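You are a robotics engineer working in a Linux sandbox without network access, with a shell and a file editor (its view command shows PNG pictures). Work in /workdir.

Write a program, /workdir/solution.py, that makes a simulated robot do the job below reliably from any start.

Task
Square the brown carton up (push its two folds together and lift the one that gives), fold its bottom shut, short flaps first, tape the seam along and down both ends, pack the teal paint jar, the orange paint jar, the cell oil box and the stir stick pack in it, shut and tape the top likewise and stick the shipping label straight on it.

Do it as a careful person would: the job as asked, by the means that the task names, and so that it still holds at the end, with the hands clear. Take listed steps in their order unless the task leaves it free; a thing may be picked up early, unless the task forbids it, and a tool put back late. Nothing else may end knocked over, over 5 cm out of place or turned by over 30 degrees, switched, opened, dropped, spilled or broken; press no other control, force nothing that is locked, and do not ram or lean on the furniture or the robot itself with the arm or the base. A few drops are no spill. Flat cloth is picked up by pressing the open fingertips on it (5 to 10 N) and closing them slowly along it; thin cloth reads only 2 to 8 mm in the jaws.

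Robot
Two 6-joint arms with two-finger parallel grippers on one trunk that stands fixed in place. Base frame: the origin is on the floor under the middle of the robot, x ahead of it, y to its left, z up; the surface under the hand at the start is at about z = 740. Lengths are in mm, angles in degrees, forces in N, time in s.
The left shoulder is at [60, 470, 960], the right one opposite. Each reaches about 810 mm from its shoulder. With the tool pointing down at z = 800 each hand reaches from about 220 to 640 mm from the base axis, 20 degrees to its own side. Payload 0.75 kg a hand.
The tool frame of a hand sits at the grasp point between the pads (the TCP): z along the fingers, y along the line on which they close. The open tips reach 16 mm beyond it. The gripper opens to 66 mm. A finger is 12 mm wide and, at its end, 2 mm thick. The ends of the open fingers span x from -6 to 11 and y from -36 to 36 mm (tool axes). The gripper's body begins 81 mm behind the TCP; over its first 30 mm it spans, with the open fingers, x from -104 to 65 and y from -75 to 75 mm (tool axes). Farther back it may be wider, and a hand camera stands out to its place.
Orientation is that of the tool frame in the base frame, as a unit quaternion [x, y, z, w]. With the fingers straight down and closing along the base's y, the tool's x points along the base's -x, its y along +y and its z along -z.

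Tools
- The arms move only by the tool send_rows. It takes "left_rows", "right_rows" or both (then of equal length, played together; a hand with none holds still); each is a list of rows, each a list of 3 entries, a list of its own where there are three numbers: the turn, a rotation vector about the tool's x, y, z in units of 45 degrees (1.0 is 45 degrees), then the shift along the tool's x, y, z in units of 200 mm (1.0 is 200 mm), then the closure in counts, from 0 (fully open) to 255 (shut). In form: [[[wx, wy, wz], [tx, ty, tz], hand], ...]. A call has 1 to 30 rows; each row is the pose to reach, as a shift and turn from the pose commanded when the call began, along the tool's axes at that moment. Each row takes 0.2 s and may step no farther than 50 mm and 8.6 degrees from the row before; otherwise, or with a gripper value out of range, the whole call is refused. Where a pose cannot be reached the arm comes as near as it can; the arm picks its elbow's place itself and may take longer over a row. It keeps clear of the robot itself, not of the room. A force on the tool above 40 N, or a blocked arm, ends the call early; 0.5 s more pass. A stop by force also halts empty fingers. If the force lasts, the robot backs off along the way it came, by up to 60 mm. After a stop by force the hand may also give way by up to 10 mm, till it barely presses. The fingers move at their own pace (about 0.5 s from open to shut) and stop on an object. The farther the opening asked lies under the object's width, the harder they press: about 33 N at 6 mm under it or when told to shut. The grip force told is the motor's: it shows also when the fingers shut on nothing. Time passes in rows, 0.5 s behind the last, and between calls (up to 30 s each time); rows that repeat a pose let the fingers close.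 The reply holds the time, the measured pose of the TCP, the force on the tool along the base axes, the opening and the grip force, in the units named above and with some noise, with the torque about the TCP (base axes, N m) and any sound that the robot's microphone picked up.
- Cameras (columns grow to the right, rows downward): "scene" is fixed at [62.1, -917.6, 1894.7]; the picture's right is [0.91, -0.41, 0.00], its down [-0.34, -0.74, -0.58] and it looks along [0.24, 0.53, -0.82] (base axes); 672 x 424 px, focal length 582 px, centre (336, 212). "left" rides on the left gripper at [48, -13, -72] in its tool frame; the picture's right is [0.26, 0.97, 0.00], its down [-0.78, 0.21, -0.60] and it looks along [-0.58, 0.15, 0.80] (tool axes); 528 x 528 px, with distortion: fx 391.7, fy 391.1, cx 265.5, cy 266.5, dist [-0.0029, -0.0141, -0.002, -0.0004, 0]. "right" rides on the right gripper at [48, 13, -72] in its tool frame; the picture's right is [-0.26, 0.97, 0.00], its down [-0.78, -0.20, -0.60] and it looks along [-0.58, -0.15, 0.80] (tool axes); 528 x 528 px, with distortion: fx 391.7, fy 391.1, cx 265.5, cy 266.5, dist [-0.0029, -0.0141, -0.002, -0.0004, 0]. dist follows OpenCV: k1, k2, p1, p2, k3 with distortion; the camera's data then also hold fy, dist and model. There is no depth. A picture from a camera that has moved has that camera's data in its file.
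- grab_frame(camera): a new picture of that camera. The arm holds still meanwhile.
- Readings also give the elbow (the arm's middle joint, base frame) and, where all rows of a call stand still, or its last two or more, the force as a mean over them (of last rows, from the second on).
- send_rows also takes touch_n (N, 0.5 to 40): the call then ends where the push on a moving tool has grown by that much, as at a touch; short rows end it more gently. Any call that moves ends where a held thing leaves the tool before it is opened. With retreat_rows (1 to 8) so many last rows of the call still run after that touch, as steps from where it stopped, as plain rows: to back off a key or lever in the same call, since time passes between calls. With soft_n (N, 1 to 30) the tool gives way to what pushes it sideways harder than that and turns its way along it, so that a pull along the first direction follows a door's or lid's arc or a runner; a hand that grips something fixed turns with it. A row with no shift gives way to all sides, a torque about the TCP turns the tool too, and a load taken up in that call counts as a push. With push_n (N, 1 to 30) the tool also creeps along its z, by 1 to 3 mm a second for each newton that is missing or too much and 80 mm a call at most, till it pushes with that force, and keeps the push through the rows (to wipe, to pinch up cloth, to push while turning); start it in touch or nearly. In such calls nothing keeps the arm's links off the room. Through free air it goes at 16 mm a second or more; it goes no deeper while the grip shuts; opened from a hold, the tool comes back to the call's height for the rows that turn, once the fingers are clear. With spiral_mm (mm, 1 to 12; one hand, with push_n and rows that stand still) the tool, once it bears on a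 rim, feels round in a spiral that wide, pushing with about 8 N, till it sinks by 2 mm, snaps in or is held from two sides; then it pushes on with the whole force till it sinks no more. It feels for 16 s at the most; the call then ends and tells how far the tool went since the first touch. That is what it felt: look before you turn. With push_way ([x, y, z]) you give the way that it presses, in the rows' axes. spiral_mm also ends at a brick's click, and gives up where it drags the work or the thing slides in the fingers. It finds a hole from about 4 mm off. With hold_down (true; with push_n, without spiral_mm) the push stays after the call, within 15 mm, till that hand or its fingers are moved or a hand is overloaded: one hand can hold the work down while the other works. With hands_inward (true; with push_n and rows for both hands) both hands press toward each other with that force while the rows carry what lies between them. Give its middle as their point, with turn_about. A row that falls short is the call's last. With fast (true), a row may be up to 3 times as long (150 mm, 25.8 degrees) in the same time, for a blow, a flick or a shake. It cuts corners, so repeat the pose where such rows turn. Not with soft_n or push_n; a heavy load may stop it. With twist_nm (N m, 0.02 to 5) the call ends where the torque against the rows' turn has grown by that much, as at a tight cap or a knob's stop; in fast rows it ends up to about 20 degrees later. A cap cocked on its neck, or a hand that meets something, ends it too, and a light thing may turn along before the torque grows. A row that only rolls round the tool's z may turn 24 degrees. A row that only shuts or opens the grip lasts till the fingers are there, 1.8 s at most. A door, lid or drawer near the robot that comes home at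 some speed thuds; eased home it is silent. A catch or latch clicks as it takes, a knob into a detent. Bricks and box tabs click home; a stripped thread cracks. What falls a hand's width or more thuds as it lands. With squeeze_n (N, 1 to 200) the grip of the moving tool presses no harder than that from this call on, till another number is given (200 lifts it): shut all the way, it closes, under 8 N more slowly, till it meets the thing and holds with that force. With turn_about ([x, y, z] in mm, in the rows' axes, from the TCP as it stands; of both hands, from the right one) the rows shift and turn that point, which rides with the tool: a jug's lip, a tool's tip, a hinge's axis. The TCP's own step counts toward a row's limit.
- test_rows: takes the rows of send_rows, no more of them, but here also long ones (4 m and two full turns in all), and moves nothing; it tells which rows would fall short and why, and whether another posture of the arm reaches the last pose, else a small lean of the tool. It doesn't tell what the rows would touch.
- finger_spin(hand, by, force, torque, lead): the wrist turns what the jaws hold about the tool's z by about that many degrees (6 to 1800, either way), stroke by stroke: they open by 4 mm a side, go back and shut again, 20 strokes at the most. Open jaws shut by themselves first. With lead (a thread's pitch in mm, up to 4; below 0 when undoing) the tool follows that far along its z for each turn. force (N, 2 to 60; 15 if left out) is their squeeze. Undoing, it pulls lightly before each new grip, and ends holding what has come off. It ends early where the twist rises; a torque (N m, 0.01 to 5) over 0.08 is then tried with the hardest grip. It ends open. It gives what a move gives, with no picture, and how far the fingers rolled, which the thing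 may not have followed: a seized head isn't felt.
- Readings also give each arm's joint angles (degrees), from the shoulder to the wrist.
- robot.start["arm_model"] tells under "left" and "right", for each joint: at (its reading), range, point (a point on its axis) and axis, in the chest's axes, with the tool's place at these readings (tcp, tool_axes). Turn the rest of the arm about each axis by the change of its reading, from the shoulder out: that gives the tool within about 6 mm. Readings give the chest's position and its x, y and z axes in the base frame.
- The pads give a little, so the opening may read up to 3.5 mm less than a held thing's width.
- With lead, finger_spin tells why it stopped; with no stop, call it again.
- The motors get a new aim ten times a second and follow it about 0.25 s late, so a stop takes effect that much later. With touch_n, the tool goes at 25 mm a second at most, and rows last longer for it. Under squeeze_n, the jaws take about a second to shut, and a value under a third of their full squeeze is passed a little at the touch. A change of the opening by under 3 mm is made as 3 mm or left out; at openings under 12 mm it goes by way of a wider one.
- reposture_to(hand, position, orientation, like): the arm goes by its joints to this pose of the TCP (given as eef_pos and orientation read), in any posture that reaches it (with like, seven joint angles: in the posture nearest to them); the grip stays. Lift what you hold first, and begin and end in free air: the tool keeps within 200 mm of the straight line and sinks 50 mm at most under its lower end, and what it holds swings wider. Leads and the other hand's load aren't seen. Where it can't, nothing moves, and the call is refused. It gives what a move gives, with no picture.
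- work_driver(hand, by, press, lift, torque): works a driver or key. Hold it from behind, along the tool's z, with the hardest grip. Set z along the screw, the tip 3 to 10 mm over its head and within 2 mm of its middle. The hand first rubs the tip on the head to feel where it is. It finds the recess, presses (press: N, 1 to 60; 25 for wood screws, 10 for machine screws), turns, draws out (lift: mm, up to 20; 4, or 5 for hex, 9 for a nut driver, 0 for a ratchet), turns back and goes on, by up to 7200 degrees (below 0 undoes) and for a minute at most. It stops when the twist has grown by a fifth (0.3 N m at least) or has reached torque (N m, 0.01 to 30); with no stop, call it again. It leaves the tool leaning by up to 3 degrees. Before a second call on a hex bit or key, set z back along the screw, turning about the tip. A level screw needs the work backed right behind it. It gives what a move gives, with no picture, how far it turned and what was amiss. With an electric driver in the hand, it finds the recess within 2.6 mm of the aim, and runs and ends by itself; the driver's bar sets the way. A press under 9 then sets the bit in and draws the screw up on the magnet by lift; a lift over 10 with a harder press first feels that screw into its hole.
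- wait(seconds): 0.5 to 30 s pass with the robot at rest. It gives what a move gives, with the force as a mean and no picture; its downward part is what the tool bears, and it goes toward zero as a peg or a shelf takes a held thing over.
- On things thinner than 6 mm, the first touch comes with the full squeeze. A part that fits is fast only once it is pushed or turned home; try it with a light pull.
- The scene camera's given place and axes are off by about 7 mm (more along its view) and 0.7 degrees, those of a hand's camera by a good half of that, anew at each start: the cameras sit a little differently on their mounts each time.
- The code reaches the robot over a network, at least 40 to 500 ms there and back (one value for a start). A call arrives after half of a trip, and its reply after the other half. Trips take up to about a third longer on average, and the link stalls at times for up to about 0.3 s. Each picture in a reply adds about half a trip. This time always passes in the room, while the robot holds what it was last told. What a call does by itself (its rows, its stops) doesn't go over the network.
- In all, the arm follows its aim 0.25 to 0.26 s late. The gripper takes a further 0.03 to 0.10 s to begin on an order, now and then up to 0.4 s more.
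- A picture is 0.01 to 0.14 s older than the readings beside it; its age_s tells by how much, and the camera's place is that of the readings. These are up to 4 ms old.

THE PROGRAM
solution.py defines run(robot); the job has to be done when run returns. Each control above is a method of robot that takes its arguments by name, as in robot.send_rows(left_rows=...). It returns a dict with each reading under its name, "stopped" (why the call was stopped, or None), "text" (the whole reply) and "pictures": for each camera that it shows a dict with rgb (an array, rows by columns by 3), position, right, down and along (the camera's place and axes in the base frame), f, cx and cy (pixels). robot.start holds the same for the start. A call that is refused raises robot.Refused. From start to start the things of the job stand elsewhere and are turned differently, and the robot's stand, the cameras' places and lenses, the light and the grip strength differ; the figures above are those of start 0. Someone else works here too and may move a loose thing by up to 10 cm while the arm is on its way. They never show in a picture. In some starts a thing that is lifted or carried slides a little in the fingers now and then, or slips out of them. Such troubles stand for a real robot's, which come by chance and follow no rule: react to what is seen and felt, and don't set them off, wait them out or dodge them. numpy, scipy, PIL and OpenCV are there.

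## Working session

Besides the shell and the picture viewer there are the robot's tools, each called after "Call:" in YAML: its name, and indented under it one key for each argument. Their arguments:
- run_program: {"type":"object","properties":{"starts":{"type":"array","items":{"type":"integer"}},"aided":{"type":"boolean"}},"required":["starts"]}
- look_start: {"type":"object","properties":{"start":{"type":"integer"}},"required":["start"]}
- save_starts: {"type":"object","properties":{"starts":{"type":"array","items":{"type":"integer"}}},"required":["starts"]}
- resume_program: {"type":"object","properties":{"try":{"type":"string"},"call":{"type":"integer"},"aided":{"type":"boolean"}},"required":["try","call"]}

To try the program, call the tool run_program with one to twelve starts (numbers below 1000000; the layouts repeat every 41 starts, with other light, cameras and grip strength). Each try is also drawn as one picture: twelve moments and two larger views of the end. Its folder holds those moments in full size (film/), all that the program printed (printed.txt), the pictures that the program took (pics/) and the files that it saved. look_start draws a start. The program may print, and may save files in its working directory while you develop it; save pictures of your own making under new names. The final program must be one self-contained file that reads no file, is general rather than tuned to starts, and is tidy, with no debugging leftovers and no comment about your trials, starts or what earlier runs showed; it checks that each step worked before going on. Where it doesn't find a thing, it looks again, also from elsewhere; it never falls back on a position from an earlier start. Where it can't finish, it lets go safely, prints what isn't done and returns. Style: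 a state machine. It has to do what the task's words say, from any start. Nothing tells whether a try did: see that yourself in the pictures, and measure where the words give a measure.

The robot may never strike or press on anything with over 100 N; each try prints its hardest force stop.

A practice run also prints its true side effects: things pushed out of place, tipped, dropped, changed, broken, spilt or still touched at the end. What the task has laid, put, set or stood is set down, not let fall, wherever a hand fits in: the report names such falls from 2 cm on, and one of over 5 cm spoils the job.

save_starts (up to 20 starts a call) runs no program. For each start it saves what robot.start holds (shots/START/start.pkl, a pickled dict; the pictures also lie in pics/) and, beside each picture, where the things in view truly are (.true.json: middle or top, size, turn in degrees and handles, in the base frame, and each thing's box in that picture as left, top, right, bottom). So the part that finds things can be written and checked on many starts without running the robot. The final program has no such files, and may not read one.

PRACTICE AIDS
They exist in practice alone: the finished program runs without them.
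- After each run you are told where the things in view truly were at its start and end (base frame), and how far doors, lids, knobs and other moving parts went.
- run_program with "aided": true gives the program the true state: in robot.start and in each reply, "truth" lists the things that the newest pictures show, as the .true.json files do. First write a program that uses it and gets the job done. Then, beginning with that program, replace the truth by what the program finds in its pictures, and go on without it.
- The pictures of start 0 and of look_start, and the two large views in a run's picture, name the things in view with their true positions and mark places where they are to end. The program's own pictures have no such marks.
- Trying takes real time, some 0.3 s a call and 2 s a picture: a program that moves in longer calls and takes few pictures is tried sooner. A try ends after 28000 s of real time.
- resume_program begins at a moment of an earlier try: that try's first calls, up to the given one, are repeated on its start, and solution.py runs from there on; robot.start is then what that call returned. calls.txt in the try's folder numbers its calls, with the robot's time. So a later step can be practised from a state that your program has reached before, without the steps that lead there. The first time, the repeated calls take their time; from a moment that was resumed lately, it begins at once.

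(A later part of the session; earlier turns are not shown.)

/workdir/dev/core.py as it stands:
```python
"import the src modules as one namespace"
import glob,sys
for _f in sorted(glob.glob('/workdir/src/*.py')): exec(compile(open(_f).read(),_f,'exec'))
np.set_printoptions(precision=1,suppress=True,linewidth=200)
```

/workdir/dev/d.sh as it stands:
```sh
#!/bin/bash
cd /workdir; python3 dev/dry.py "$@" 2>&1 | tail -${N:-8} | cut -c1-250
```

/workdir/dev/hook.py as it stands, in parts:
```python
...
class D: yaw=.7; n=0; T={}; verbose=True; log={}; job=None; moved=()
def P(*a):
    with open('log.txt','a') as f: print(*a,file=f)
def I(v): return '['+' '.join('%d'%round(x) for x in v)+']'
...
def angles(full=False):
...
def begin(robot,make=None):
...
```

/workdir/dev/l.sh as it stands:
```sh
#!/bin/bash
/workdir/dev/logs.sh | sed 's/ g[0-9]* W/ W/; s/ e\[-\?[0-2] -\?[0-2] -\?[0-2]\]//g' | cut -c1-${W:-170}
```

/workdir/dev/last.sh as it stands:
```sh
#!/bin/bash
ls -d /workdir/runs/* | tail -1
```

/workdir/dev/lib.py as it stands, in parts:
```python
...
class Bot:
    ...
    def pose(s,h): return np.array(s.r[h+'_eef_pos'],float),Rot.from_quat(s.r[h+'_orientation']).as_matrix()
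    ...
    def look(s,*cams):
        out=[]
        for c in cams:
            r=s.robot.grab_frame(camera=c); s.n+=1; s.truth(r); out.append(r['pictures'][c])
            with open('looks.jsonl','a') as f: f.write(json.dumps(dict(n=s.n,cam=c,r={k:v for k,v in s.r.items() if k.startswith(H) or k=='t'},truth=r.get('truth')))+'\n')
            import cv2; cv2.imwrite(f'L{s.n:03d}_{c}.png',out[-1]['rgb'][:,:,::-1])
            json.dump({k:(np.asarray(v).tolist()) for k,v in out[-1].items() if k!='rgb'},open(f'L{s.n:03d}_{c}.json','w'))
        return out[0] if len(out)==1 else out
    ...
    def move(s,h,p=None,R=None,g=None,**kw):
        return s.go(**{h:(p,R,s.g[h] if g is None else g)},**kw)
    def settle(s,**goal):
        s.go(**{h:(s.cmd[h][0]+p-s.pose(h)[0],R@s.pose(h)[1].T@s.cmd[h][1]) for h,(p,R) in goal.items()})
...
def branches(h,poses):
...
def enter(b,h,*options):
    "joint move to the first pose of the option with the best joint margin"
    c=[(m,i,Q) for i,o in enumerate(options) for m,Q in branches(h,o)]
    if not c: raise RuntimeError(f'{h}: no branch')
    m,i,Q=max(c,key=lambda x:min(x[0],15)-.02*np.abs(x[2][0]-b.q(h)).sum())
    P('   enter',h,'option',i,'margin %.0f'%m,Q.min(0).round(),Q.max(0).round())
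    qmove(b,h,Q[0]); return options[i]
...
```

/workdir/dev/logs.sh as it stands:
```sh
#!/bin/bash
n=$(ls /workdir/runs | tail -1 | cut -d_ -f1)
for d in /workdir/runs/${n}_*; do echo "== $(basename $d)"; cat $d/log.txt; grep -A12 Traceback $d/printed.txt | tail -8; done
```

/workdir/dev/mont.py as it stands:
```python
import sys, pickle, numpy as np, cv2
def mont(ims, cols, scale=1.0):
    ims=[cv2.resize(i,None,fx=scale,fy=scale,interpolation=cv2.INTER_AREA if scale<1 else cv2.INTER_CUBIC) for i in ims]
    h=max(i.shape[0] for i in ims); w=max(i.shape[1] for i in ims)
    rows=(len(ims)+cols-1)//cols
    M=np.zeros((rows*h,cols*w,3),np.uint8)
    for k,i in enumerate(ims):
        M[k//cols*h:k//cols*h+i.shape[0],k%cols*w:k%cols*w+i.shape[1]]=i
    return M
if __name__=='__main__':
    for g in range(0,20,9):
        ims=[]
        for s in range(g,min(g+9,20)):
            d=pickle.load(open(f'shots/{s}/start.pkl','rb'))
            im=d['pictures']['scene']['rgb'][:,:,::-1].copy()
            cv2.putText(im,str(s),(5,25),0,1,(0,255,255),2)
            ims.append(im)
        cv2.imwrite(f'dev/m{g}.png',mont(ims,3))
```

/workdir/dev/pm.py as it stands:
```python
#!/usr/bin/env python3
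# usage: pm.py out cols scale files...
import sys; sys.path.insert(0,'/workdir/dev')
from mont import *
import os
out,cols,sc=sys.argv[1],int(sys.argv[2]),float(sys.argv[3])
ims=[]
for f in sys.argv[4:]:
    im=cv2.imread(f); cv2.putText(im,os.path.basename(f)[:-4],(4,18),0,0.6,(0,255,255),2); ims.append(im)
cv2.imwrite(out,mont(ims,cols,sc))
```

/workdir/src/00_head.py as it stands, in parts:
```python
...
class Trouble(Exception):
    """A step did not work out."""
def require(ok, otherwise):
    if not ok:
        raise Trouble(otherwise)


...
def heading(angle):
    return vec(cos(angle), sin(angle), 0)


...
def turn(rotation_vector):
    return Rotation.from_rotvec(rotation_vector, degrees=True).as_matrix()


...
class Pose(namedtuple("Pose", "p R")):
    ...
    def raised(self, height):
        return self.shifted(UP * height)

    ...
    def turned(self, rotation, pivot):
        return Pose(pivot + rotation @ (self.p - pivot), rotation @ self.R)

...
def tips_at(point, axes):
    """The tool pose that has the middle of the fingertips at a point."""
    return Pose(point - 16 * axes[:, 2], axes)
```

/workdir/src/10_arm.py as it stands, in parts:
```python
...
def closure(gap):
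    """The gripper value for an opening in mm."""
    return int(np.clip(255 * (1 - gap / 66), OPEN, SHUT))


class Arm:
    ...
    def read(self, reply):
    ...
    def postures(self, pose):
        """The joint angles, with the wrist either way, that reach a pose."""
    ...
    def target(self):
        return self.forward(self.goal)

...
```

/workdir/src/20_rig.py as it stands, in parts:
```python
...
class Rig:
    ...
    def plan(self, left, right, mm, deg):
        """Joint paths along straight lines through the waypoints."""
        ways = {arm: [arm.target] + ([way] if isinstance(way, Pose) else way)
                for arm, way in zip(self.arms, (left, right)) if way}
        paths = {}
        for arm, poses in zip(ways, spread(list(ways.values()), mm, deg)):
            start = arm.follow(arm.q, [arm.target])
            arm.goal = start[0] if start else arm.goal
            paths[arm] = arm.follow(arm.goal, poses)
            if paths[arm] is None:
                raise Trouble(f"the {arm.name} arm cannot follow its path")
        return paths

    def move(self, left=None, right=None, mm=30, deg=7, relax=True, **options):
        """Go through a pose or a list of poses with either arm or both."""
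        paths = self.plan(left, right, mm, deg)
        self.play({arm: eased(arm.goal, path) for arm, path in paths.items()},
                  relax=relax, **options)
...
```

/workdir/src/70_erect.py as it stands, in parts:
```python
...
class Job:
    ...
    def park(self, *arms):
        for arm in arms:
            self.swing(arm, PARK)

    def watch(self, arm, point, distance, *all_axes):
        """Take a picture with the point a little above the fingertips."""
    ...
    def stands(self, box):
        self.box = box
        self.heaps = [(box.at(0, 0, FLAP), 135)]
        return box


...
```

View /workdir/dev/a.png

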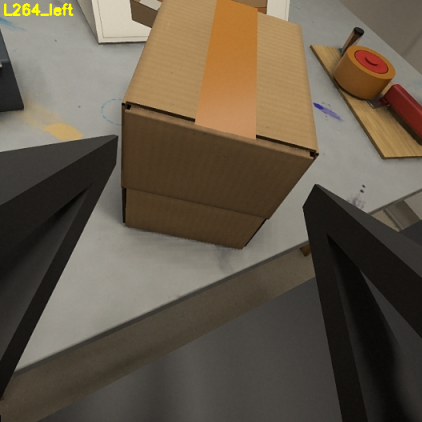

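```bash
cd /workdir; ls runs/07[567]_start7/L*.png; grep -n "heard" runs/07[567]_start7/log.txt | cut -c1-100; cat > dev/exp.py <<'E'
from hook import *
def run(robot):
    j=begin(robot); rig=j.rig; L,R=rig.arms; D.inside=True; D.verbose=False
    for roll,dips in ((180,(42,48)),(90,(42,48))):
        P('roll',roll); b=core.see_box(j); n=b.across
        def hands(c,out=0): return (tips_at(c+(HALF_SHORT+4+out)*n,b.aim(112,dips[0],roll)),tips_at(c-(HALF_SHORT+4+out)*n,b.aim(-80,dips[1],roll)))
        c=b.at(0,0,-40); L.grip=R.grip=SHUT
        for a,up,dn in zip(rig.arms,hands(c+80*UP,18),hands(c,0)): j.enter(a,[up,dn])
        rig.move(*hands(c,16),mm=15); rig.settle(L,R); rig.look()
        def sq(c,f,**k): rig.move(*hands(c,-2),relax=False,push={L:-f*n,R:f*n},**k)
        sq(c,3,mm=5); D.verbose=True; sq(c,7,mm=5); P('    gap %.1f'%((L.tips-R.tips)@n))
        for h in (10,22): sq(c+h*UP,7,mm=5)
        D.verbose=False; sq(c,7,mm=5)
        rig.move(*hands(c,18),mm=6); rig.move(*hands(c+100*UP,18))
E
dev/d.sh 077_start7 260
```

```text
runs/075_start7/L223_scene.png
runs/075_start7/L237_scene.png
runs/075_start7/L240_scene.png
runs/075_start7/L246_scene.png
runs/075_start7/L255_scene.png
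runs/075_start7/L256_left.png
runs/076_start7/L223_scene.png
runs/076_start7/L252_scene.png
runs/076_start7/L257_scene.png
runs/076_start7/L260_scene.png
runs/076_start7/L264_scene.png
runs/076_start7/L267_left.png
runs/077_start7/L223_scene.png
runs/077_start7/L254_scene.png
runs/077_start7/L261_right.png
runs/077_start7/L262_scene.png
runs/075_start7/log.txt:5:    heard 227 rip
runs/075_start7/log.txt:7:    heard 228 rip
runs/075_start7/log.txt:10:    heard 230 rip
runs/075_start7/log.txt:12:    heard 231 rip
runs/075_start7/log.txt:14:    heard 232 rip
runs/075_start7/log.txt:17:    heard 234 rip
runs/075_start7/log.txt:19:    heard 235 rip
runs/075_start7/log.txt:21:    heard 236 rip
runs/075_start7/log.txt:25:    heard 241 rip
runs/075_start7/log.txt:27:    heard 242 rip
runs/075_start7/log.txt:29:    heard 243 rip
runs/075_start7/log.txt:31:    heard 244 rip
runs/075_start7/log.txt:33:    heard 245 rip
runs/076_start7/log.txt:5:    heard 227 rip
runs/076_start7/log.txt:7:    heard 228 rip
runs/076_start7/log.txt:14:    heard 234 rip
runs/076_start7/log.txt:16:    heard 235 rip
runs/076_start7/log.txt:21:    heard 239 rip
runs/076_start7/log.txt:23:    heard 240 rip
runs/076_start7/log.txt:25:    heard 241 rip
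runs/076_start7/log.txt:27:    heard 242 rip
runs/076_start7/log.txt:29:    heard 243 rip
runs/076_start7/log.txt:37:    heard 250 rip
runs/076_start7/log.txt:40:    heard 253 snap
runs/077_start7/log.txt:6:    heard 228 rip
runs/077_start7/log.txt:9:    heard 230 rip
runs/077_start7/log.txt:11:    heard 231 rip
runs/077_start7/log.txt:16:    heard 235 rip
runs/077_start7/log.txt:18:    heard 236 rip
runs/077_start7/log.txt:21:    heard 238 rip
runs/077_start7/log.txt:23:    heard 239 rip
runs/077_start7/log.txt:25:    heard 240 rip
runs/077_start7/log.txt:27:    heard 241 rip
runs/077_start7/log.txt:29:    heard 242 rip
runs/077_start7/log.txt:31:    heard 243 rip
runs/077_start7/log.txt:40:    heard 251 snap
dry end 288
```

Call:
resume_program:
  try: "077_start7"
  call: 260
  aided: true

```text
start 7: the program ran to its end; ended at 572 s after 30 calls; force stops 0; side effects: none; picture: runs/082_start7/film.png
truly, at the start (base frame, mm): brown carton middle [393.0, -88.0, 742.0], turned -87.0 degrees; teal paint jar middle [440.0, 258.0, 769.0], turned -91.0 degrees; brown carton inside top [349.0, -90.0, 818.0], turned -87.0 degrees; orange paint jar middle [438.0, 158.0, 769.0], turned -91.0 degrees; cell oil box middle [341.0, 275.0, 766.0], turned -91.0 degrees; stir stick pack middle [339.0, 172.0, 761.0], turned -91.0 degrees; shipping label middle [576.0, 122.0, 815.0], turned -91.0 degrees; order board middle [384.0, 209.0, 744.0], turned -91.0 degrees; brown carton left bottom flap middle [307.0, -62.0, 748.0], turned to 0.0 degrees (shut 90.0, open 0.0); brown carton front bottom flap middle [305.0, -92.0, 742.0], turned to 0.0 degrees (shut 90.0, open 0.0); brown carton left wall middle [392.0, -58.0, 748.0], turned to 2.0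 degrees (shut 90.0, open 0.0); brown carton back bottom flap middle [312.0, -242.0, 751.0], turned to 0.0 degrees (shut 90.0, open 0.0); brown carton back wall middle [401.0, -238.0, 751.0], turned to 178.0 degrees (shut 90.0, open 0.0); brown carton left top flap middle [477.0, -53.0, 748.0], turned to 0.0 degrees (shut 90.0, open 0.0); brown carton front top flap middle [482.0, -83.0, 742.0], turned to 0.0 degrees (shut 90.0, open 0.0); brown carton right bottom flap middle [318.0, -272.0, 744.0], turned to -0.0 degrees (shut 90.0, open 0.0)
truly, at the end (base frame, mm): brown carton middle [332.0, -191.0, 866.0], turned -32.0 degrees; teal paint jar middle [440.0, 258.0, 769.0], turned -91.0 degrees; brown carton inside top [373.0, -126.0, 911.0], turned -32.0 degrees; orange paint jar middle [438.0, 158.0, 769.0], turned -91.0 degrees; shipping label middle [576.0, 122.0, 815.0], turned -91.0 degrees; brown carton front bottom flap middle [352.0, -159.0, 917.0], turned to 90.4 degrees (shut 90.0, open 0.0); brown carton back bottom flap middle [393.0, -93.0, 917.0], turned to 90.4 degrees (shut 90.0, open 0.0); brown carton back wall middle [413.0, -61.0, 866.0], turned to 90.0 degrees (shut 90.0, open 0.0); brown carton right bottom flap middle [431.0, -162.0, 912.0], turned to 91.3 degrees (shut 90.0, open 0.0); brown carton left bottom flap middle [314.0, -90.0, 911.0], turned to 92.7 degrees (shut 90.0, open 0.0); brown carton right wall middle [463.0, -182.0, 866.0], turned to 90.0 degrees (shut 90.0, open 0.0); brown carton left wall middle [282.0, -70.0, 866.0], turned to 90.0 degrees (shut 90.0, open 0.0); brown carton front top flap middle [332.0, -191.0, 778.0], turned to 0.6 degrees (shut 90.0, open 0.0); brown carton right top flap middle [463.0, -182.0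, 782.0], turned to -0.0 degrees (shut 90.0, open 0.0); brown carton left top flap middle [282.0, -70.0, 782.0], turned to 0.0 degrees (shut 90.0, open 0.0); label feeder middle [602.0, 121.0, 777.0], turned -91.0 degrees
truly, parts that move: brown carton left bottom flap turns from 90 (shut) to 0 (open) degrees: 0 at the start, 0 to 92.9 on the way, 92.7 at the end; brown carton front bottom flap turns from 90 (shut) to 0 (open) degrees: 0 at the start, 0 to 90.4 on the way, 90.4 at the end; brown carton left wall turns from 90 (shut) to 0 (open) degrees: 2 at the start, 2 to 90.1 on the way, 90 at the end; brown carton back bottom flap turns from 90 (shut) to 0 (open) degrees: 0 at the start, 0 to 90.5 on the way, 90.4 at the end; brown carton back wall turns from 90 (shut) to 0 (open) degrees: 178 at the start, 89.9 to 178 on the way, 90 at the end; brown carton left top flap turns from 90 (shut) to 0 (open) degrees: 0 at the start, 0 to 0 on the way, 0 at the end; brown carton front top flap turns from 90 (shut) to 0 (open) degrees: 0 at the start, 0 to 0.9 on the way, 0.6 at the end; brown carton right bottom flap turns from 90 (shut) to 0 (open) degrees: -0 at the start, -0 to 92.2 on the way, 91.3 at the end
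```

```bash
cd /workdir; dev/l.sh | sed 's/W90 B:[^ ]*//'; for r in 076 077; do sed -n '28,42p' runs/${r}_start7/log.txt | sed 's/bite\[[^]]*\] //; s/W90.*//' | cut -c1-110; echo; done; python3 dev/pm.py dev/a.png 1 0.7 runs/076_start7/L267_left.png
```

```text
== 082_start7
resumed from /workdir/runs/077_start7/states.bin 260 dist 1.0
roll 180
   box [384 -114 911] seam 147 W 90 age 0
#270 l [432 -45 878] e[4 2 -1] F[2 8 1] g0 r [338 -184 876] e[-2 -3 -3] F[-9 -10 1]  in[384 -113 911 -33]
    gap 167.9
#271 l [431 -45 885] e[2 2 -4] F[6 5 -6] g0 r [337 -184 885] e[-3 -3 -4] F[-6 -6 -7]  in[384 -113 911 -33]
#272 l [431 -45 897] e[2 2 -4] F[6 5 -6] g0 r [337 -184 896] e[-3 -2 -4] F[-6 -8 -6]  in[384 -113 911 -33]
roll 90
   box [380 -117 911] seam 148 W 90 age 0
#285 l [421 -53 878] e[-3 -3 -1] F[5 4 1] g0 r [338 -187 876] F[-8 -10 1]  in[379 -119 911 -32]
    gap 157.6
#286 l [418 -52 886] e[-6 -3 -3] F[5 4 -7] g0 r [336 -186 886] e[-2 -1 -3] F[-4 -6 -7]  in[377 -118 920 -32]
#287 l [418 -53 897] e[-5 -3 -4] F[5 5 -6] g0 r [336 -187 898] e[-1 -2 -3] F[-3 -6 -6]  in[378 -119 931 -32]
#242  roller[76 0 10] e58 turn[-0.3  1.7] F[-4 -9 -5] g21.8 r e[1 0 2] 
    heard 243 rip
#243  roller[97 -2 11] e52 turn[-0.5  1.8] F[-5 -8 -5] g21.8 r e[2 -1 1] 
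#244  roller[110 0 6] e51 turn[0.  0.9] F[-6 -8 -8] g22.0 r e[4 -1 -1] 
#245  roller[110 0 6] e50 turn[-0.   0.8] F[-6 -9 -7] g21.8 r e[-2 0 0] 
#246  roller[112 0 5] e50 turn[-0.6  0.3] F[-3 -7 -5] g21.8 r e[-5 1 3] 
#247  roller[114 3 4] e48 turn[-0.  -0.1] F[3 1 3] g21.8 r e[-2 1 8] 
#248  roller[115 5 3] e43 turn[-1.   0.6] F[5 0 8] g21.8 r e[8 1 13] 
#249  roller[119 2 -32] e44 turn[-0.1 -3.7] F[2 0 -1] g22.8 r e[3 0 -1] 
    heard 250 rip
#250  roller[119 -2 -46] e43 turn[-0.5 -4.9] F[4 1 0] g22.8 r e[3 -2 -1] 
#251  roller[121 -1 -60] e43 turn[-0.2 -5.3] F[5 0 0] g22.8 r e[4 -1 -2] 
    heard 253 snap
#253  roller[122 1 -60] e52 turn[-0.3 -5. ] F[11 10 -3] g22.8 r e[3 0 0] 
#254  roller[128 -1 -58] e60 turn[-1.3 -5.2] F[11 9 0] g22.8 r e[6 -1 3] 

#241  roller[41 0 10] e61 turn[-0.5  2.1] F[-3 -8 1] g22.0 r e[0 2 1] 
    heard 242 rip
#242  roller[72 0 10] e58 turn[-0.1  2.2] F[-3 -7 -2] g22.0 r e[0 1 1] 
    heard 243 rip
#243  roller[93 -1 10] e53 turn[-0.5  2.3] F[-5 -9 -1] g22.0 r e[0 0 1] 
#244  roller[123 -3 1] e55 turn[-0.4  0.7] F[-6 -9 -8] g21.8 r e[4 -2 -4] 
#245  roller[126 -4 2] e52 turn[-0.8  0.7] F[-7 -9 -7] g21.8 r e[2 -1 -1] 
#246  roller[120 -2 -10] e50 turn[-0.4  1. ] F[0 0 0] g21.8 r e[-1 0 -1] 
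#247  roller[120 -2 -20] e48 turn[-0.9 -1.8] F[0 -1 -3] g22.0 r e[-1 1 1] 
#248  roller[120 0 -31] e45 turn[-0.5 -3.7] F[3 0 -1] g22.5 r e[4 0 0] 
#249  roller[120 1 -45] e42 turn[-0.  -4.6] F[3 1 0] g22.8 r e[3 -1 1] 
#250  roller[120 -1 -63] e43 turn[-0.7 -5.1] F[5 1 0] g22.8 r e[3 -1 1] 
    heard 251 snap
#251  roller[121 2 -63] e51 turn[ 0.2 -4.9] F[13 11 -4] g23.0 r e[5 -1 0] 
#252  roller[-40 0 58] e70 turn[-0.  -5.1] F[1 5 -2] g23.0 r e[2 0 -4] 
```

View /workdir/dev/a.png

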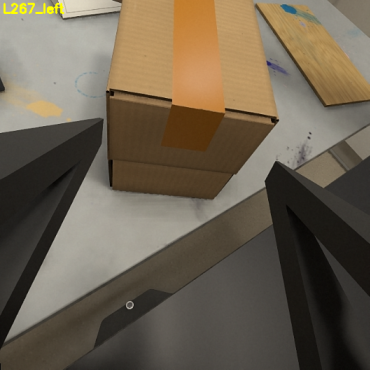

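```bash
cd /workdir
cat > src/76_pack.py <<'E'


# ---------------------------------------------------------------- packing

def turn_over(job, place):
    """Lift the carton between the fingertips of both hands, which press on its
    end walls above and below its centre of mass; roll it over; set it down."""
    rig, left, right, box = job.rig, job.left, job.right, job.box
    depth, gap, seam = 62, 44, place.seam
    start = box.at(0, 0, -depth)
    high = vec(max(place.centre[0], 365), -150, start[2] + 70)
    end = vec(*place.centre[:2], TABLE + depth)

    def hand(arm, twist, centre, seam, dip, roll=0, out=0):
        az = seam + 90 - 90 * arm.side
        middle = centre - (HALF_LONG + out) * heading(az)
        level = tips_at(middle, aim(az, 0, twist + arm.side * roll))
        return level.turned(aim(az, dip) @ aim(az, 0).T,
                            middle + (gap / 2 + 1) * UP)

    def course(sense):
        return ([(start + up * UP, box.seam, 62, 0, 16) for up in (95, 0)]
                + [(start + up * UP, box.seam, 62) for up in (0, 20)]
                + [((start + high) / 2 + 20 * UP, (box.seam + seam) / 2, 50)]
                + [(high, seam, dip) for dip in (30, 15)]
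                + [(high, seam, 0, sense * roll) for roll in (0, 60, 120, 180)]
                + [(high, seam, 20, 180)]
                + [(end + up * UP, seam, 42, 180) for up in (80, 12, -3)])

    def room(arm, twist, sense):
        return max([margin for margin, _ in branches(
            arm, [hand(arm, twist, *key) for key in course(sense)])], default=-1)

    rated = {(arm, twist, sense): room(arm, twist, sense) for arm in rig.arms
             for twist in (90, -90) for sense in (1, -1)}
    sense = max((1, -1), key=lambda sense: min(
        max(rated[arm, 90, sense], rated[arm, -90, sense]) for arm in rig.arms))
    twists = {arm: max((90, -90), key=lambda twist: rated[arm, twist, sense])
              for arm in rig.arms}
    keys = course(sense)
    P('!',{(a.name,t,s):round(v) for (a,t,s),v in rated.items()})

    def both(*keys):
        return [[hand(arm, twists[arm], *key) for key in keys]
                for arm in rig.arms]

    def squeeze(*keys, force=8, **options):
        inward = force * heading(keys[-1][1])
        rig.move(*both(*keys), relax=False,
                 push={left: -inward, right: inward}, **options)

    left.grip = right.grip = closure(gap)
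    job.heaps = [(box.centre, 120)]
    for arm, poses in zip(rig.arms, both(*keys)):
        job.enter(arm, poses)
    rig.move(*both(keys[1]), mm=20)
    rig.settle(left, right)
    squeeze(keys[2], force=3, mm=5)
    squeeze(keys[2])
    for key in keys[3:-2]:
        squeeze(key, mm=14, deg=6)
    squeeze(keys[-2], mm=14)
    squeeze(keys[-1], mm=4)
    rig.move(*both((end, seam, 42, 180, 14)), mm=5)
    rig.move(*both((end + 130 * UP, seam, 42, 180, 35)))
    job.stands(place)
E
cat > dev/exp.py <<'E'
from hook import *
def run(robot):
    j=begin(robot); rig=j.rig; L,R=rig.arms; D.inside=True
    core.see_box(j); turn_over(j,Box(355,-215,95,ON_BOTTOM)); rig.look(); P(angles(1))
    j.park(L); core.see_box(j)
    j.watch(R,j.box.at(0,0,-30),330,*[aim(az,54,180) for az in (5,25,-15)]); P(angles(1))
E
dev/d.sh 077_start7 260
```

```text
! {('left', 90, 1): -1, ('left', 90, -1): -1, ('left', -90, 1): -1, ('left', -90, -1): -1, ('right', 90, 1): -1, ('right', 90, -1): -1, ('right', -90, 1): -1, ('right', -90, -1): -1}
FAILED 261 Trouble("out of the left arm's reach") [('exp.py', 4), ('76_pack.py', 55), ('70_erect.py', 23), ('25_route.py', 41)]
dry end 261
```

```bash
cd /workdir; cat >> dev/hook.py <<'E'
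def why(arm,poses):
    m=Arm.margin; Arm.margin=lambda s,q:0
    qs=[(arm.postures(p) or [np.zeros(6)])[0] for p in poses]; Arm.margin=m
    for k in range(6): P('!',arm.name[0],'q%d'%(k+1),I(np.array(qs)[:,k]))
core.why=why
E
sed -i "s/    P('!',{(a.name.*/    [why(a,[hand(a,90,*k) for k in course(1)]) for a in rig.arms]/" src/76_pack.py; N=14 dev/d.sh 077_start7 260
```

```text
! l q1 [75 75 74 74 64 48 47 47 47 47 47 47 56 56 56]
! l q2 [23 29 31 29 18 24 28 36 36 36 36 26 34 42 43]
! l q3 [79 88 84 83 100 102 107 107 107 107 107 106 84 85 85]
! l q4 [-21 -26 -25 -24 -9 89 121 136 136 136 136 113 52 68 72]
! l q5 [59 45 46 48 22 31 44 62 62 62 62 38 27 23 22]
! l q6 [-40 -32 -35 -36 -78 160 129 115 175 -125 -65 -43 21 3 -1]
! r q1 [0 23 24 24 14 2 0 -1 -1 -1 -1 0 -5 -5 -5]
! r q2 [0 53 50 49 26 11 19 29 29 29 29 16 10 21 23]
! r q3 [0 43 49 46 86 123 124 124 124 124 124 124 126 127 127]
! r q4 [0 23 23 24 38 66 77 85 85 85 85 73 52 58 59]
! r q5 [0 100 97 99 83 72 81 93 93 93 93 78 67 60 59]
! r q6 [0 -33 -33 -32 -27 -40 -53 -63 -3 57 117 131 139 127 124]
FAILED 261 Trouble("out of the left arm's reach") [('exp.py', 4), ('76_pack.py', 55), ('70_erect.py', 23), ('25_route.py', 41)]
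dry end 261
```

```bash
cd /workdir; python3 - <<'E'
s=open('src/76_pack.py').read()
a=s.index("        return level.turned("); b=s.index("    def course")
s=s[:a]+'''        upper = level.R[:, 1] * np.sign(level.R[2, 1])
        return level.turned(turn(dip * np.cross(upper, heading(az))),
                            middle + (gap / 2 + 1) * upper)

'''+s[b:]
a=s.index("    def room("); b=s.index("    def both")
s=s[:a]+'''    def easiest(arm, sense):
        return max([(margin - abs(abs(twist) - 90) / 3, twist)
                    for twist in (90, -90, 75, -75, 105, -105, 120, -120, 60, -60)
                    for margin, _ in branches(arm, [
                        hand(arm, twist, *key) for key in course(sense)])],
                   default=(-99, 90))

    rated = {sense: [easiest(arm, sense) for arm in rig.arms]
             for sense in (1, -1)}
    sense = max(rated, key=lambda sense: min(rated[sense]))
    twists = {arm: twist for arm, (_, twist) in zip(rig.arms, rated[sense])}
    keys = course(sense)
    P('!',rated)

'''+s[b:]
s=s.replace("for up in (95, 0)]","for up in (70, 0)]")
open('src/76_pack.py','w').write(s)
E
N=14 dev/d.sh 077_start7 260
```

```text
! {1: [(-99, 90), (np.float64(21.22056354952165), 75)], -1: [(np.float64(-5.1583835625455094), -60), (np.float64(21.22056354952165), -105)]}
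dry end 287
```

```bash
cd /workdir; python3 - <<'E'
s=open('src/76_pack.py').read()
a=s.index("    def course"); b=s.index("    def easiest")
s=s[:a]+'''    def course(sense):
        return ([(start + up * UP, box.seam, taking, 0, 16) for up in (70, 0)]
                + [(start + up * UP, box.seam, taking) for up in (0, 20)]
                + [((start + high) / 2 + 20 * UP, (box.seam + seam) / 2,
                    (50, 50))]
                + [(high, seam, (dip, dip)) for dip in (30, 15)]
                + [(high, seam, (0, 0), sense * roll)
                   for roll in (0, 60, 120, 180)]
                + [(high, seam, (15, 25), 180)]
                + [(end + up * UP, seam, landing, 180) for up in (80, 12, -3)])

'''+s[b:]
s=s.replace("    def hand(arm, twist, centre, seam, dip, roll=0, out=0):\n        az = seam + 90 - 90 * arm.side\n","    taking, landing = (58, 64), (28, 50)        # the dips of the two hands\n\n    def hand(arm, twist, centre, seam, dips, roll=0, out=0):\n        az, dip = (seam, dips[1]) if arm is right else (seam + 180, dips[0])\n")
s=s.replace("TABLE + depth)\n\n    taking","TABLE + depth)\n    taking").replace("seam, 42, 180,","seam, landing, 180,")
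open('src/76_pack.py','w').write(s)
E
sed -i 's/355,-215/355,-225/' dev/exp.py; N=14 dev/d.sh 077_start7 260
```

```text
! {1: [(np.float64(17.333800123805823), -90), (np.float64(22.517431317661988), 75)], -1: [(np.float64(1.7404246527975662), -60), (np.float64(22.517431317661988), -105)]}
dry end 288
```

Call:
resume_program:
  try: "077_start7"
  call: 260
  aided: true

```text
start 7: the program ran to its end; ended at 560 s after 22 calls; force stops 1, the hardest at 40 N; side effects: none; picture: runs/083_start7/film.png
truly, at the start (base frame, mm): brown carton middle [393.0, -88.0, 742.0], turned -87.0 degrees; teal paint jar middle [440.0, 258.0, 769.0], turned -91.0 degrees; brown carton inside top [349.0, -90.0, 818.0], turned -87.0 degrees; orange paint jar middle [438.0, 158.0, 769.0], turned -91.0 degrees; cell oil box middle [341.0, 275.0, 766.0], turned -91.0 degrees; stir stick pack middle [339.0, 172.0, 761.0], turned -91.0 degrees; shipping label middle [576.0, 122.0, 815.0], turned -91.0 degrees; order board middle [384.0, 209.0, 744.0], turned -91.0 degrees; brown carton left bottom flap middle [307.0, -62.0, 748.0], turned to 0.0 degrees (shut 90.0, open 0.0); brown carton front bottom flap middle [305.0, -92.0, 742.0], turned to 0.0 degrees (shut 90.0, open 0.0); brown carton left wall middle [392.0, -58.0, 748.0], turned to 2.0 degrees (shut 90.0, open 0.0); brown carton back bottom flap middle [312.0, -242.0, 751.0], turned to 0.0 degrees (shut 90.0, open 0.0); brown carton back wall middle [401.0, -238.0, 751.0], turned to 178.0 degrees (shut 90.0, open 0.0); brown carton left top flap middle [477.0, -53.0, 748.0], turned to 0.0 degrees (shut 90.0, open 0.0); brown carton front top flap middle [482.0, -83.0, 742.0], turned to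 0.0 degrees (shut 90.0, open 0.0); brown carton right bottom flap middle [318.0, -272.0, 744.0], turned to -0.0 degrees (shut 90.0, open 0.0)
truly, at the end (base frame, mm): brown carton middle [250.0, -224.0, 866.0], turned -82.0 degrees; teal paint jar middle [440.0, 258.0, 769.0], turned -91.0 degrees; brown carton inside top [326.0, -213.0, 911.0], turned -82.0 degrees; orange paint jar middle [438.0, 158.0, 769.0], turned -91.0 degrees; cell oil box middle [341.0, 275.0, 766.0], turned -91.0 degrees; stir stick pack middle [339.0, 172.0, 761.0], turned -91.0 degrees; shipping label middle [576.0, 122.0, 815.0], turned -91.0 degrees; brown carton right wall middle [341.0, -319.0, 866.0], turned to 90.0 degrees (shut 90.0, open 0.0); brown carton right bottom flap middle [336.0, -281.0, 912.0], turned to 91.3 degrees (shut 90.0, open 0.0); brown carton right top flap middle [341.0, -319.0, 782.0], turned to 0.0 degrees (shut 90.0, open 0.0); brown carton back bottom flap middle [364.0, -208.0, 917.0], turned to 90.4 degrees (shut 90.0, open 0.0); brown carton front bottom flap middle [288.0, -219.0, 917.0], turned to 90.3 degrees (shut 90.0, open 0.0); brown carton back wall middle [402.0, -202.0, 866.0], turned to 90.0 degrees (shut 90.0, open 0.0); brown carton front top flap middle [250.0, -224.0, 778.0], turned to 0.7 degrees (shut 90.0, open 0.0); red tape gun middle [455.0, -571.0, 777.0], turned -2.0 degrees; tape gun board middle [452.0, -590.0, 744.0], turned -104.0 degrees
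truly, parts that move: brown carton left bottom flap turns from 90 (shut) to 0 (open) degrees: 0 at the start, 0 to 92.9 on the way, 92 at the end; brown carton front bottom flap turns from 90 (shut) to 0 (open) degrees: 0 at the start, 0 to 90.4 on the way, 90.3 at the end; brown carton left wall turns from 90 (shut) to 0 (open) degrees: 2 at the start, 2 to 90.1 on the way, 90 at the end; brown carton back bottom flap turns from 90 (shut) to 0 (open) degrees: 0 at the start, 0 to 90.5 on the way, 90.4 at the end; brown carton back wall turns from 90 (shut) to 0 (open) degrees: 178 at the start, 89.9 to 178 on the way, 90 at the end; brown carton left top flap turns from 90 (shut) to 0 (open) degrees: 0 at the start, 0 to 0 on the way, -0 at the end; brown carton front top flap turns from 90 (shut) to 0 (open) degrees: 0 at the start, 0 to 0.9 on the way, 0.7 at the end; brown carton right bottom flap turns from 90 (shut) to 0 (open) degrees: -0 at the start, -0 to 92.2 on the way, 91.3 at the end
```

```bash
cd /workdir; dev/l.sh | sed 's/W90 B:[^ ]*//; s/ g4[0-9]//g'; r=$(dev/last.sh); python3 dev/pm.py dev/a.png 1 0.8 $r/L*_right.png
```

```text
== 083_start7
resumed from /workdir/runs/077_start7/states.bin 260 dist 1.0
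   box [384 -114 911] seam 147 W 90 age 0
! {1: [(np.float64(17.333800123805823), -90), (np.float64(22.517431317661988), 75)], -1: [(np.float64(1.7404246527975662), -60), (np.float64(22.517431317661988), -105)]}
#262 l [313 -54 993] F[7 -13 1]  in[384 -114 911 -33]
#263 l [264 -35 939] F[3 -12 0]  in[384 -114 911 -33]
#265 r [505 -198 941] F[-13 -4 -1]  in[384 -114 911 -33]
#266 l [265 -35 869] F[1 -2 4] r [503 -198 871] F[3 0 2]  in[384 -114 911 -33]
#267 r [505 -197 869] F[-4 -2 1]  in[384 -114 911 -33]
#268 l [277 -44 869] F[-5 14 2] r [491 -189 869] F[16 2 -3]  in[381 -114 911 -32]
#269 l [277 -44 870] F[-8 11 0] r [491 -189 869] F[16 -2 -3]  in[381 -114 911 -32]
#270 l [278 -41 885] e[1 2 -3] F[-6 4 -7] r [490 -188 887] F[6 -4 -6]  in[381 -112 928 -33]
#271 l [307 -24 917] e[-3 -1 -3] F[0 -4 -3] r [436 -240 917] e[-1 2 -3] F[14 -6 -2]  in[369 -131 962 -57]
#272 l [339 -39 933] e[-16 -9 3] F[-6 7 1] r [366 -257 931] e[-8 12 1] F[8 1 -4]  in[348 -136 911 -76]
#273 l [343 -45 935] e[-12 -9 7] F[1 -2 6] r [366 -252 927] e[-9 12 -1] F[-6 0 1]  in[350 -144 911 -77]
#274 l [352 -44 935] e[-3 -2 8] F[-4 14 8] r [373 -258 926] F[-5 -10 4]  in[356 -149 911 -77]
#275 l [354 -44 930] e[-1 -2 3] F[-3 11 3] r [374 -256 926] e[-1 3 -1] F[-5 -6 4]  in[349 -147 919 -84]
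#276 l [346 -50 936] e[-9 -9 9] F[-3 4 7] r [367 -247 926] e[-8 12 0] F[-3 -1 2]  in[338 -141 911 -83]
#277 l [357 -47 944] e[2 -6 17] F[3 1 7] r [371 -246 935] e[-4 12 8] F[1 -2 10]  in[325 -142 910 -83]
#278 l [350 -42 941] e[-5 -6 13] F[2 1 -1] r [367 -256 930] e[-8 12 1] F[7 0 -4]  in[322 -133 915 -82]
#279 l [353 -114 937] e[9 -8 52] F[-6 18 25] r [358 -337 890] e[-6 14 0] F[7 0 -3]  in[326 -201 911 -81]
    STOPPED 280 stopped in row 5 (left hand): the force on the tool passed its limit at 40 N (the readings are from 
#282 l [355 -120 937] F[2 -4 -2] g39 r [354 -337 859] F[4 -1 -1]  in[329 -209 911 -81]
FAILED 282 Stopped('stopped in row 5 (left hand): the force on the tool passed its limit at 40 N (the readings are from after the stop); the commanded pose is now the mea[ WARN:0@0.008] global loadsave.cpp:275 findDecoder imread_('/workdir/runs/083_start7/L*_right.png'): can't open/read file: check file path/integrity
Traceback (most recent call last):
  File "/workdir/dev/pm.py", line 10, in <module>
    cv2.imwrite(out,mont(ims,cols,sc))
                    ~~~~^^^^^^^^^^^^^
  File "/workdir/dev/mont.py", line 3, in mont
    ims=[cv2.resize(i,None,fx=scale,fy=scale,interpolation=cv2.INTER_AREA if scale<1 else cv2.INTER_CUBIC) for i in ims]
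         ~~~~~~~~~~^^^^^^^^^^^^^^^^^^^^^^^^^^^^^^^^^^^^^^^^^^^^^^^^^^^^^^^^^^^^^^^^^^^^^^^^^^^^^^^^^^^^^^^
cv2.error: OpenCV(4.12.0) /io/opencv/modules/imgproc/src/resize.cpp:4208: error: (-215:Assertion failed) !ssize.empty() in function 'resize'
```

View /workdir/dev/a.png

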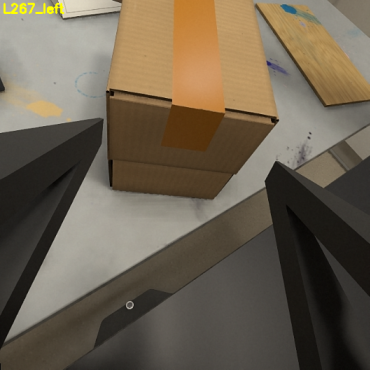

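```bash
cd /workdir; python3 - <<'E'
s=open('src/20_rig.py').read()
s=s.replace('''                raise Trouble(f"the {arm.name} arm cannot follow its path")
        return paths
''','''                raise Trouble(f"the {arm.name} arm cannot follow its path")
        joints = np.hstack([[arm.goal] + path for arm, path in paths.items()])
        joints = np.vstack([
            np.linspace(a, b, 2 + int(np.abs(b - a).max() / (1.5 * deg)))[1:]
            for a, b in zip(joints, joints[1:])])
        return dict(zip(paths, map(list, np.hsplit(joints, len(paths)))))
''')
open('src/20_rig.py','w').write(s)
s=open('src/76_pack.py').read()
s=s.replace('''                + [((start + high) / 2 + 20 * UP, (box.seam + seam) / 2,
                    (50, 50))]
                + [(high, seam, (dip, dip)) for dip in (30, 15)]
''','''                + [((start + low) / 2 + 8 * UP, (box.seam + seam) / 2, taking)]
                + [(low, seam, dips) for dips in (taking, (40, 40))]
                + [(high, seam, (20, 20))]
''').replace("for up in (0, 20)]","for up in (0, 15)]").replace("(58, 64)","(64, 64)")
s=s.replace('''    high = vec(max(place.centre[0], 365), -150, start[2] + 70)
''','''    low = vec(max(place.centre[0], 365), -150, start[2] + 15)
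    high = low + 45 * UP
''')
s=s.replace('''                 push={left: -inward, right: inward}, **options)
''','''                 push={left: -inward, right: inward}, **options)
        require(norm(left.pose.p - right.pose.p)
                > norm(left.target.p - right.target.p) - 13,
                "the carton slipped from between the hands")
''').replace("force=8,","force=10,").replace("mm=14, deg=6","mm=12, deg=5")
open('src/76_pack.py','w').write(s)
E
N=14 dev/d.sh 077_start7 260
```

```text
! {1: [(np.float64(20.05100036660076), -90), (np.float64(22.517431317661988), 75)], -1: [(-99, 90), (np.float64(12.114762057838039), -120)]}
dry end 289
```

Call:
resume_program:
  try: "077_start7"
  call: 260
  aided: true

```text
start 7: the program ran to its end; ended at 544 s after 14 calls; force stops 0; side effects: none; picture: runs/084_start7/film.png
truly, at the start (base frame, mm): brown carton middle [393.0, -88.0, 742.0], turned -87.0 degrees; teal paint jar middle [440.0, 258.0, 769.0], turned -91.0 degrees; brown carton inside top [349.0, -90.0, 818.0], turned -87.0 degrees; orange paint jar middle [438.0, 158.0, 769.0], turned -91.0 degrees; cell oil box middle [341.0, 275.0, 766.0], turned -91.0 degrees; stir stick pack middle [339.0, 172.0, 761.0], turned -91.0 degrees; shipping label middle [576.0, 122.0, 815.0], turned -91.0 degrees; order board middle [384.0, 209.0, 744.0], turned -91.0 degrees; brown carton left bottom flap middle [307.0, -62.0, 748.0], turned to 0.0 degrees (shut 90.0, open 0.0); brown carton front bottom flap middle [305.0, -92.0, 742.0], turned to 0.0 degrees (shut 90.0, open 0.0); brown carton left wall middle [392.0, -58.0, 748.0], turned to 2.0 degrees (shut 90.0, open 0.0); brown carton back bottom flap middle [312.0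, -242.0, 751.0], turned to 0.0 degrees (shut 90.0, open 0.0); brown carton back wall middle [401.0, -238.0, 751.0], turned to 178.0 degrees (shut 90.0, open 0.0); brown carton left top flap middle [477.0, -53.0, 748.0], turned to 0.0 degrees (shut 90.0, open 0.0); brown carton front top flap middle [482.0, -83.0, 742.0], turned to 0.0 degrees (shut 90.0, open 0.0); brown carton right bottom flap middle [318.0, -272.0, 744.0], turned to -0.0 degrees (shut 90.0, open 0.0)
truly, at the end (base frame, mm): brown carton middle [274.0, -159.0, 866.0], turned -85.0 degrees; teal paint jar middle [440.0, 258.0, 769.0], turned -91.0 degrees; brown carton inside top [350.0, -152.0, 911.0], turned -85.0 degrees; orange paint jar middle [438.0, 158.0, 769.0], turned -91.0 degrees; cell oil box middle [341.0, 275.0, 766.0], turned -91.0 degrees; stir stick pack middle [339.0, 172.0, 761.0], turned -91.0 degrees; shipping label middle [576.0, 122.0, 815.0], turned -91.0 degrees; brown carton right bottom flap middle [356.0, -221.0, 912.0], turned to 91.5 degrees (shut 90.0, open 0.0); brown carton right wall middle [359.0, -259.0, 866.0], turned to 90.0 degrees (shut 90.0, open 0.0); brown carton front bottom flap middle [312.0, -156.0, 917.0], turned to 90.4 degrees (shut 90.0, open 0.0); brown carton back bottom flap middle [389.0, -149.0, 917.0], turned to 90.4 degrees (shut 90.0, open 0.0); brown carton right top flap middle [359.0, -259.0, 782.0], turned to -0.0 degrees (shut 90.0, open 0.0); brown carton back wall middle [427.0, -146.0, 866.0], turned to 90.0 degrees (shut 90.0, open 0.0); brown carton front top flap middle [275.0, -159.0, 778.0], turned to 1.1 degrees (shut 90.0, open 0.0); order board middle [384.0, 209.0, 744.0], turned -91.0 degrees; label feeder middle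 [602.0, 121.0, 777.0], turned -91.0 degrees
truly, parts that move: brown carton left bottom flap turns from 90 (shut) to 0 (open) degrees: 0 at the start, 0 to 92.9 on the way, 92.3 at the end; brown carton front bottom flap turns from 90 (shut) to 0 (open) degrees: 0 at the start, 0 to 90.4 on the way, 90.4 at the end; brown carton left wall turns from 90 (shut) to 0 (open) degrees: 2 at the start, 2 to 90.1 on the way, 90 at the end; brown carton back bottom flap turns from 90 (shut) to 0 (open) degrees: 0 at the start, 0 to 90.5 on the way, 90.4 at the end; brown carton back wall turns from 90 (shut) to 0 (open) degrees: 178 at the start, 89.9 to 178 on the way, 90 at the end; brown carton left top flap turns from 90 (shut) to 0 (open) degrees: 0 at the start, 0 to 0 on the way, 0 at the end; brown carton front top flap turns from 90 (shut) to 0 (open) degrees: 0 at the start, 0 to 1.1 on the way, 1.1 at the end; brown carton right bottom flap turns from 90 (shut) to 0 (open) degrees: -0 at the start, -0 to 92.2 on the way, 91.5 at the end
```

```bash
cd /workdir; dev/l.sh | sed 's/W90 B:[^ ]*//; s/ g4[0-9]//g' | tail -n +9; r=$(dev/last.sh); python3 dev/pm.py dev/a.png 1 0.8 $r/L*_right.png 2>/dev/null
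```

```text
#267 l [263 -33 867] e[0 2 -3] F[0 1 2] r [504 -197 871] F[-5 -2 2]  in[384 -114 911 -33]
#268 l [276 -42 870] F[-6 14 2] r [492 -187 869] F[16 2 -3]  in[381 -112 911 -32]
#269 l [276 -42 870] F[-9 12 3] r [491 -187 870] F[18 -2 -1]  in[381 -113 911 -32]
#270 l [276 -40 878] e[0 3 -7] F[-9 5 -6] r [489 -187 883] F[8 -5 -6]  in[379 -112 922 -33]
#271 l [308 -19 880] e[-1 2 -5] F[1 -3 -2] r [435 -242 883] e[-3 2 -2] F[14 -6 -3]  in[369 -129 923 -58]
#272 l [351 -22 884] e[-3 -1 -1] F[-7 19 -1] r [370 -278 882] F[8 -8 -3]  in[359 -148 925 -83]
#273 l [354 -26 873] e[0 1 -4] F[2 7 2] r [372 -271 875] e[-3 2 -2] F[-2 -10 2]  in[360 -147 923 -84]
#274 l [336 -46 920] e[-19 -12 2] F[0 -1 4] r [365 -251 918] e[-10 15 -1] F[-6 0 2]  in[352 -148 911 -84]
FAILED 274 Trouble('the carton slipped from between the hands') [('exp.py', 4), ('76_pack.py', 70), ('76_pack.py', 57), ('00_head.py', 21)]
```

```bash
cd /workdir; cat > dev/exp.py <<'E'
from hook import *
def run(robot):
    j=begin(robot); rig=j.rig; L,R=rig.arms; D.inside=True; u=heading(95); rig.look()
    def tilt(a,d):
        p=a.target; up=p.R[:,1]*np.sign(p.R[:,1]@u*a.side)
        return p.turned(turn(d*np.cross(up,p.R[:,2])),p.at((0,0,16))+23*up)
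    for d in (-4,)*7:
        rig.move(tilt(L,d),tilt(R,d),relax=False,deg=3)
        if D.T['inside']['top'][2]<913: break
    rig.look(L); rig.look(R); rig.look()
    for k in range(4): rig.move(L.target.raised(10),R.target.raised(10),relax=False,mm=6)
E
N=14 dev/d.sh 084_start7 273
```

```text
dry end 288
```

Call:
resume_program:
  try: "084_start7"
  call: 273
  aided: true

```text
start 7: the program ran to its end; ended at 561 s after 14 calls; force stops 0; side effects: kit box right is still touched; kit box left is still touched; picture: runs/085_start7/film.png
truly, at the start (base frame, mm): brown carton middle [393.0, -88.0, 742.0], turned -87.0 degrees; teal paint jar middle [440.0, 258.0, 769.0], turned -91.0 degrees; brown carton inside top [349.0, -90.0, 818.0], turned -87.0 degrees; orange paint jar middle [438.0, 158.0, 769.0], turned -91.0 degrees; cell oil box middle [341.0, 275.0, 766.0], turned -91.0 degrees; stir stick pack middle [339.0, 172.0, 761.0], turned -91.0 degrees; shipping label middle [576.0, 122.0, 815.0], turned -91.0 degrees; order board middle [384.0, 209.0, 744.0], turned -91.0 degrees; brown carton left bottom flap middle [307.0, -62.0, 748.0], turned to 0.0 degrees (shut 90.0, open 0.0); brown carton front bottom flap middle [305.0, -92.0, 742.0], turned to 0.0 degrees (shut 90.0, open 0.0); brown carton left wall middle [392.0, -58.0, 748.0], turned to 2.0 degrees (shut 90.0, open 0.0); brown carton back bottom flap middle [312.0, -242.0, 751.0], turned to 0.0 degrees (shut 90.0, open 0.0); brown carton back wall middle [401.0, -238.0, 751.0], turned to 178.0 degrees (shut 90.0, open 0.0); brown carton left top flap middle [477.0, -53.0, 748.0], turned to 0.0 degrees (shut 90.0, open 0.0); brown carton front top flap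 middle [482.0, -83.0, 742.0], turned to 0.0 degrees (shut 90.0, open 0.0); brown carton right bottom flap middle [318.0, -272.0, 744.0], turned to -0.0 degrees (shut 90.0, open 0.0)
truly, at the end (base frame, mm): brown carton middle [277.0, -156.0, 905.0], turned -87.0 degrees; teal paint jar middle [440.0, 258.0, 769.0], turned -91.0 degrees; brown carton inside top [354.0, -151.0, 950.0], turned -87.0 degrees; cell oil box middle [341.0, 275.0, 766.0], turned -91.0 degrees; shipping label middle [576.0, 122.0, 815.0], turned -91.0 degrees; brown carton right wall middle [361.0, -258.0, 906.0], turned to 90.0 degrees (shut 90.0, open 0.0); brown carton left wall middle [348.0, -45.0, 904.0], turned to 90.0 degrees (shut 90.0, open 0.0); brown carton left bottom flap middle [350.0, -82.0, 950.0], turned to 92.7 degrees (shut 90.0, open 0.0); brown carton right bottom flap middle [358.0, -220.0, 952.0], turned to 90.6 degrees (shut 90.0, open 0.0); brown carton right top flap middle [360.0, -259.0, 821.0], turned to -0.0 degrees (shut 90.0, open 0.0); brown carton left top flap middle [348.0, -45.0, 819.0], turned to 0.0 degrees (shut 90.0, open 0.0); brown carton back bottom flap middle [393.0, -148.0, 955.0], turned to 90.4 degrees (shut 90.0, open 0.0); brown carton front bottom flap middle [316.0, -153.0, 956.0], turned to 90.3 degrees (shut 90.0, open 0.0); brown carton back wall middle [431.0, -147.0, 905.0], turned to 90.0 degrees (shut 90.0, open 0.0); brown carton front top flap middle [278.0, -157.0, 816.0], turned to 1.1 degrees (shut 90.0, open 0.0); label feeder middle [602.0, 121.0, 777.0], turned -91.0 degrees
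truly, parts that move: brown carton left bottom flap turns from 90 (shut) to 0 (open) degrees: 0 at the start, 0 to 92.7 on the way, 92.7 at the end; brown carton front bottom flap turns from 90 (shut) to 0 (open) degrees: 0 at the start, 0 to 90.4 on the way, 90.3 at the end; brown carton left wall turns from 90 (shut) to 0 (open) degrees: 2 at the start, 2 to 90 on the way, 90 at the end; brown carton back bottom flap turns from 90 (shut) to 0 (open) degrees: 0 at the start, 0 to 90.5 on the way, 90.4 at the end; brown carton back wall turns from 90 (shut) to 0 (open) degrees: 178 at the start, 89.9 to 178 on the way, 90 at the end; brown carton left top flap turns from 90 (shut) to 0 (open) degrees: 0 at the start, 0 to 0 on the way, 0 at the end; brown carton front top flap turns from 90 (shut) to 0 (open) degrees: 0 at the start, 0 to 1.1 on the way, 1.1 at the end; brown carton right bottom flap turns from 90 (shut) to 0 (open) degrees: -0 at the start, -0 to 92.2 on the way, 90.6 at the end
```

```bash
cd /workdir; dev/logs.sh | sed 's/W90 B:[^ ]*//'
```

```text
== 085_start7
resumed from /workdir/runs/084_start7/states.bin 273 dist 0.8
#275 l [353 -28 875] e[-1 0 -2] F[0 8 3] g42 r [372 -270 874] e[-2 2 -2] F[-7 -10 2] g42  in[360 -147 924 -84]
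#276 l [353 -29 874] e[-1 1 -1] F[1 7 2] g43 r [373 -268 875] e[-2 3 0] F[-6 -9 2] g43  in[359 -147 915 -86]
#277 l [354 -31 875] e[-1 0 0] F[1 7 3] g43 r [373 -267 873] e[-1 2 -2] F[-5 -9 3] g43  in[359 -148 915 -85]
#278 l [353 -33 873] e[-2 0 -1] F[1 7 3] g43 r [373 -266 872] e[-2 2 -2] F[-6 -10 2] g43  in[359 -148 914 -85]
#279 l [355 -34 873] e[0 0 0] F[0 9 4] g43 r [374 -264 872] e[-1 2 -2] F[-6 -9 3] g43  in[360 -147 915 -86]
#280 l [355 -35 872] e[0 1 -1] F[0 9 4] g43 r [373 -262 872] e[-1 2 -1] F[-5 -9 2] g44  in[358 -147 911 -86]
#284 l [354 -35 880] e[-1 1 -3] F[4 4 -8] g44 r [373 -262 883] e[-2 3 0] F[6 -8 -6] g44 
#285 l [354 -35 888] e[-1 1 -4] F[6 3 -8] g44 r [372 -262 892] e[-3 2 -1] F[7 -8 -6] g44  in[356 -147 930 -86]
#286 l [354 -35 899] e[-1 0 -4] F[5 3 -8] g43 r [373 -263 901] e[-2 2 -1] F[6 -9 -6] g44  in[357 -147 940 -86]
#287 l [353 -35 909] e[-2 1 -4] F[4 5 -6] g44 r [372 -262 911] e[-3 2 -1] F[1 -8 -6] g44  in[356 -147 950 -86]
```

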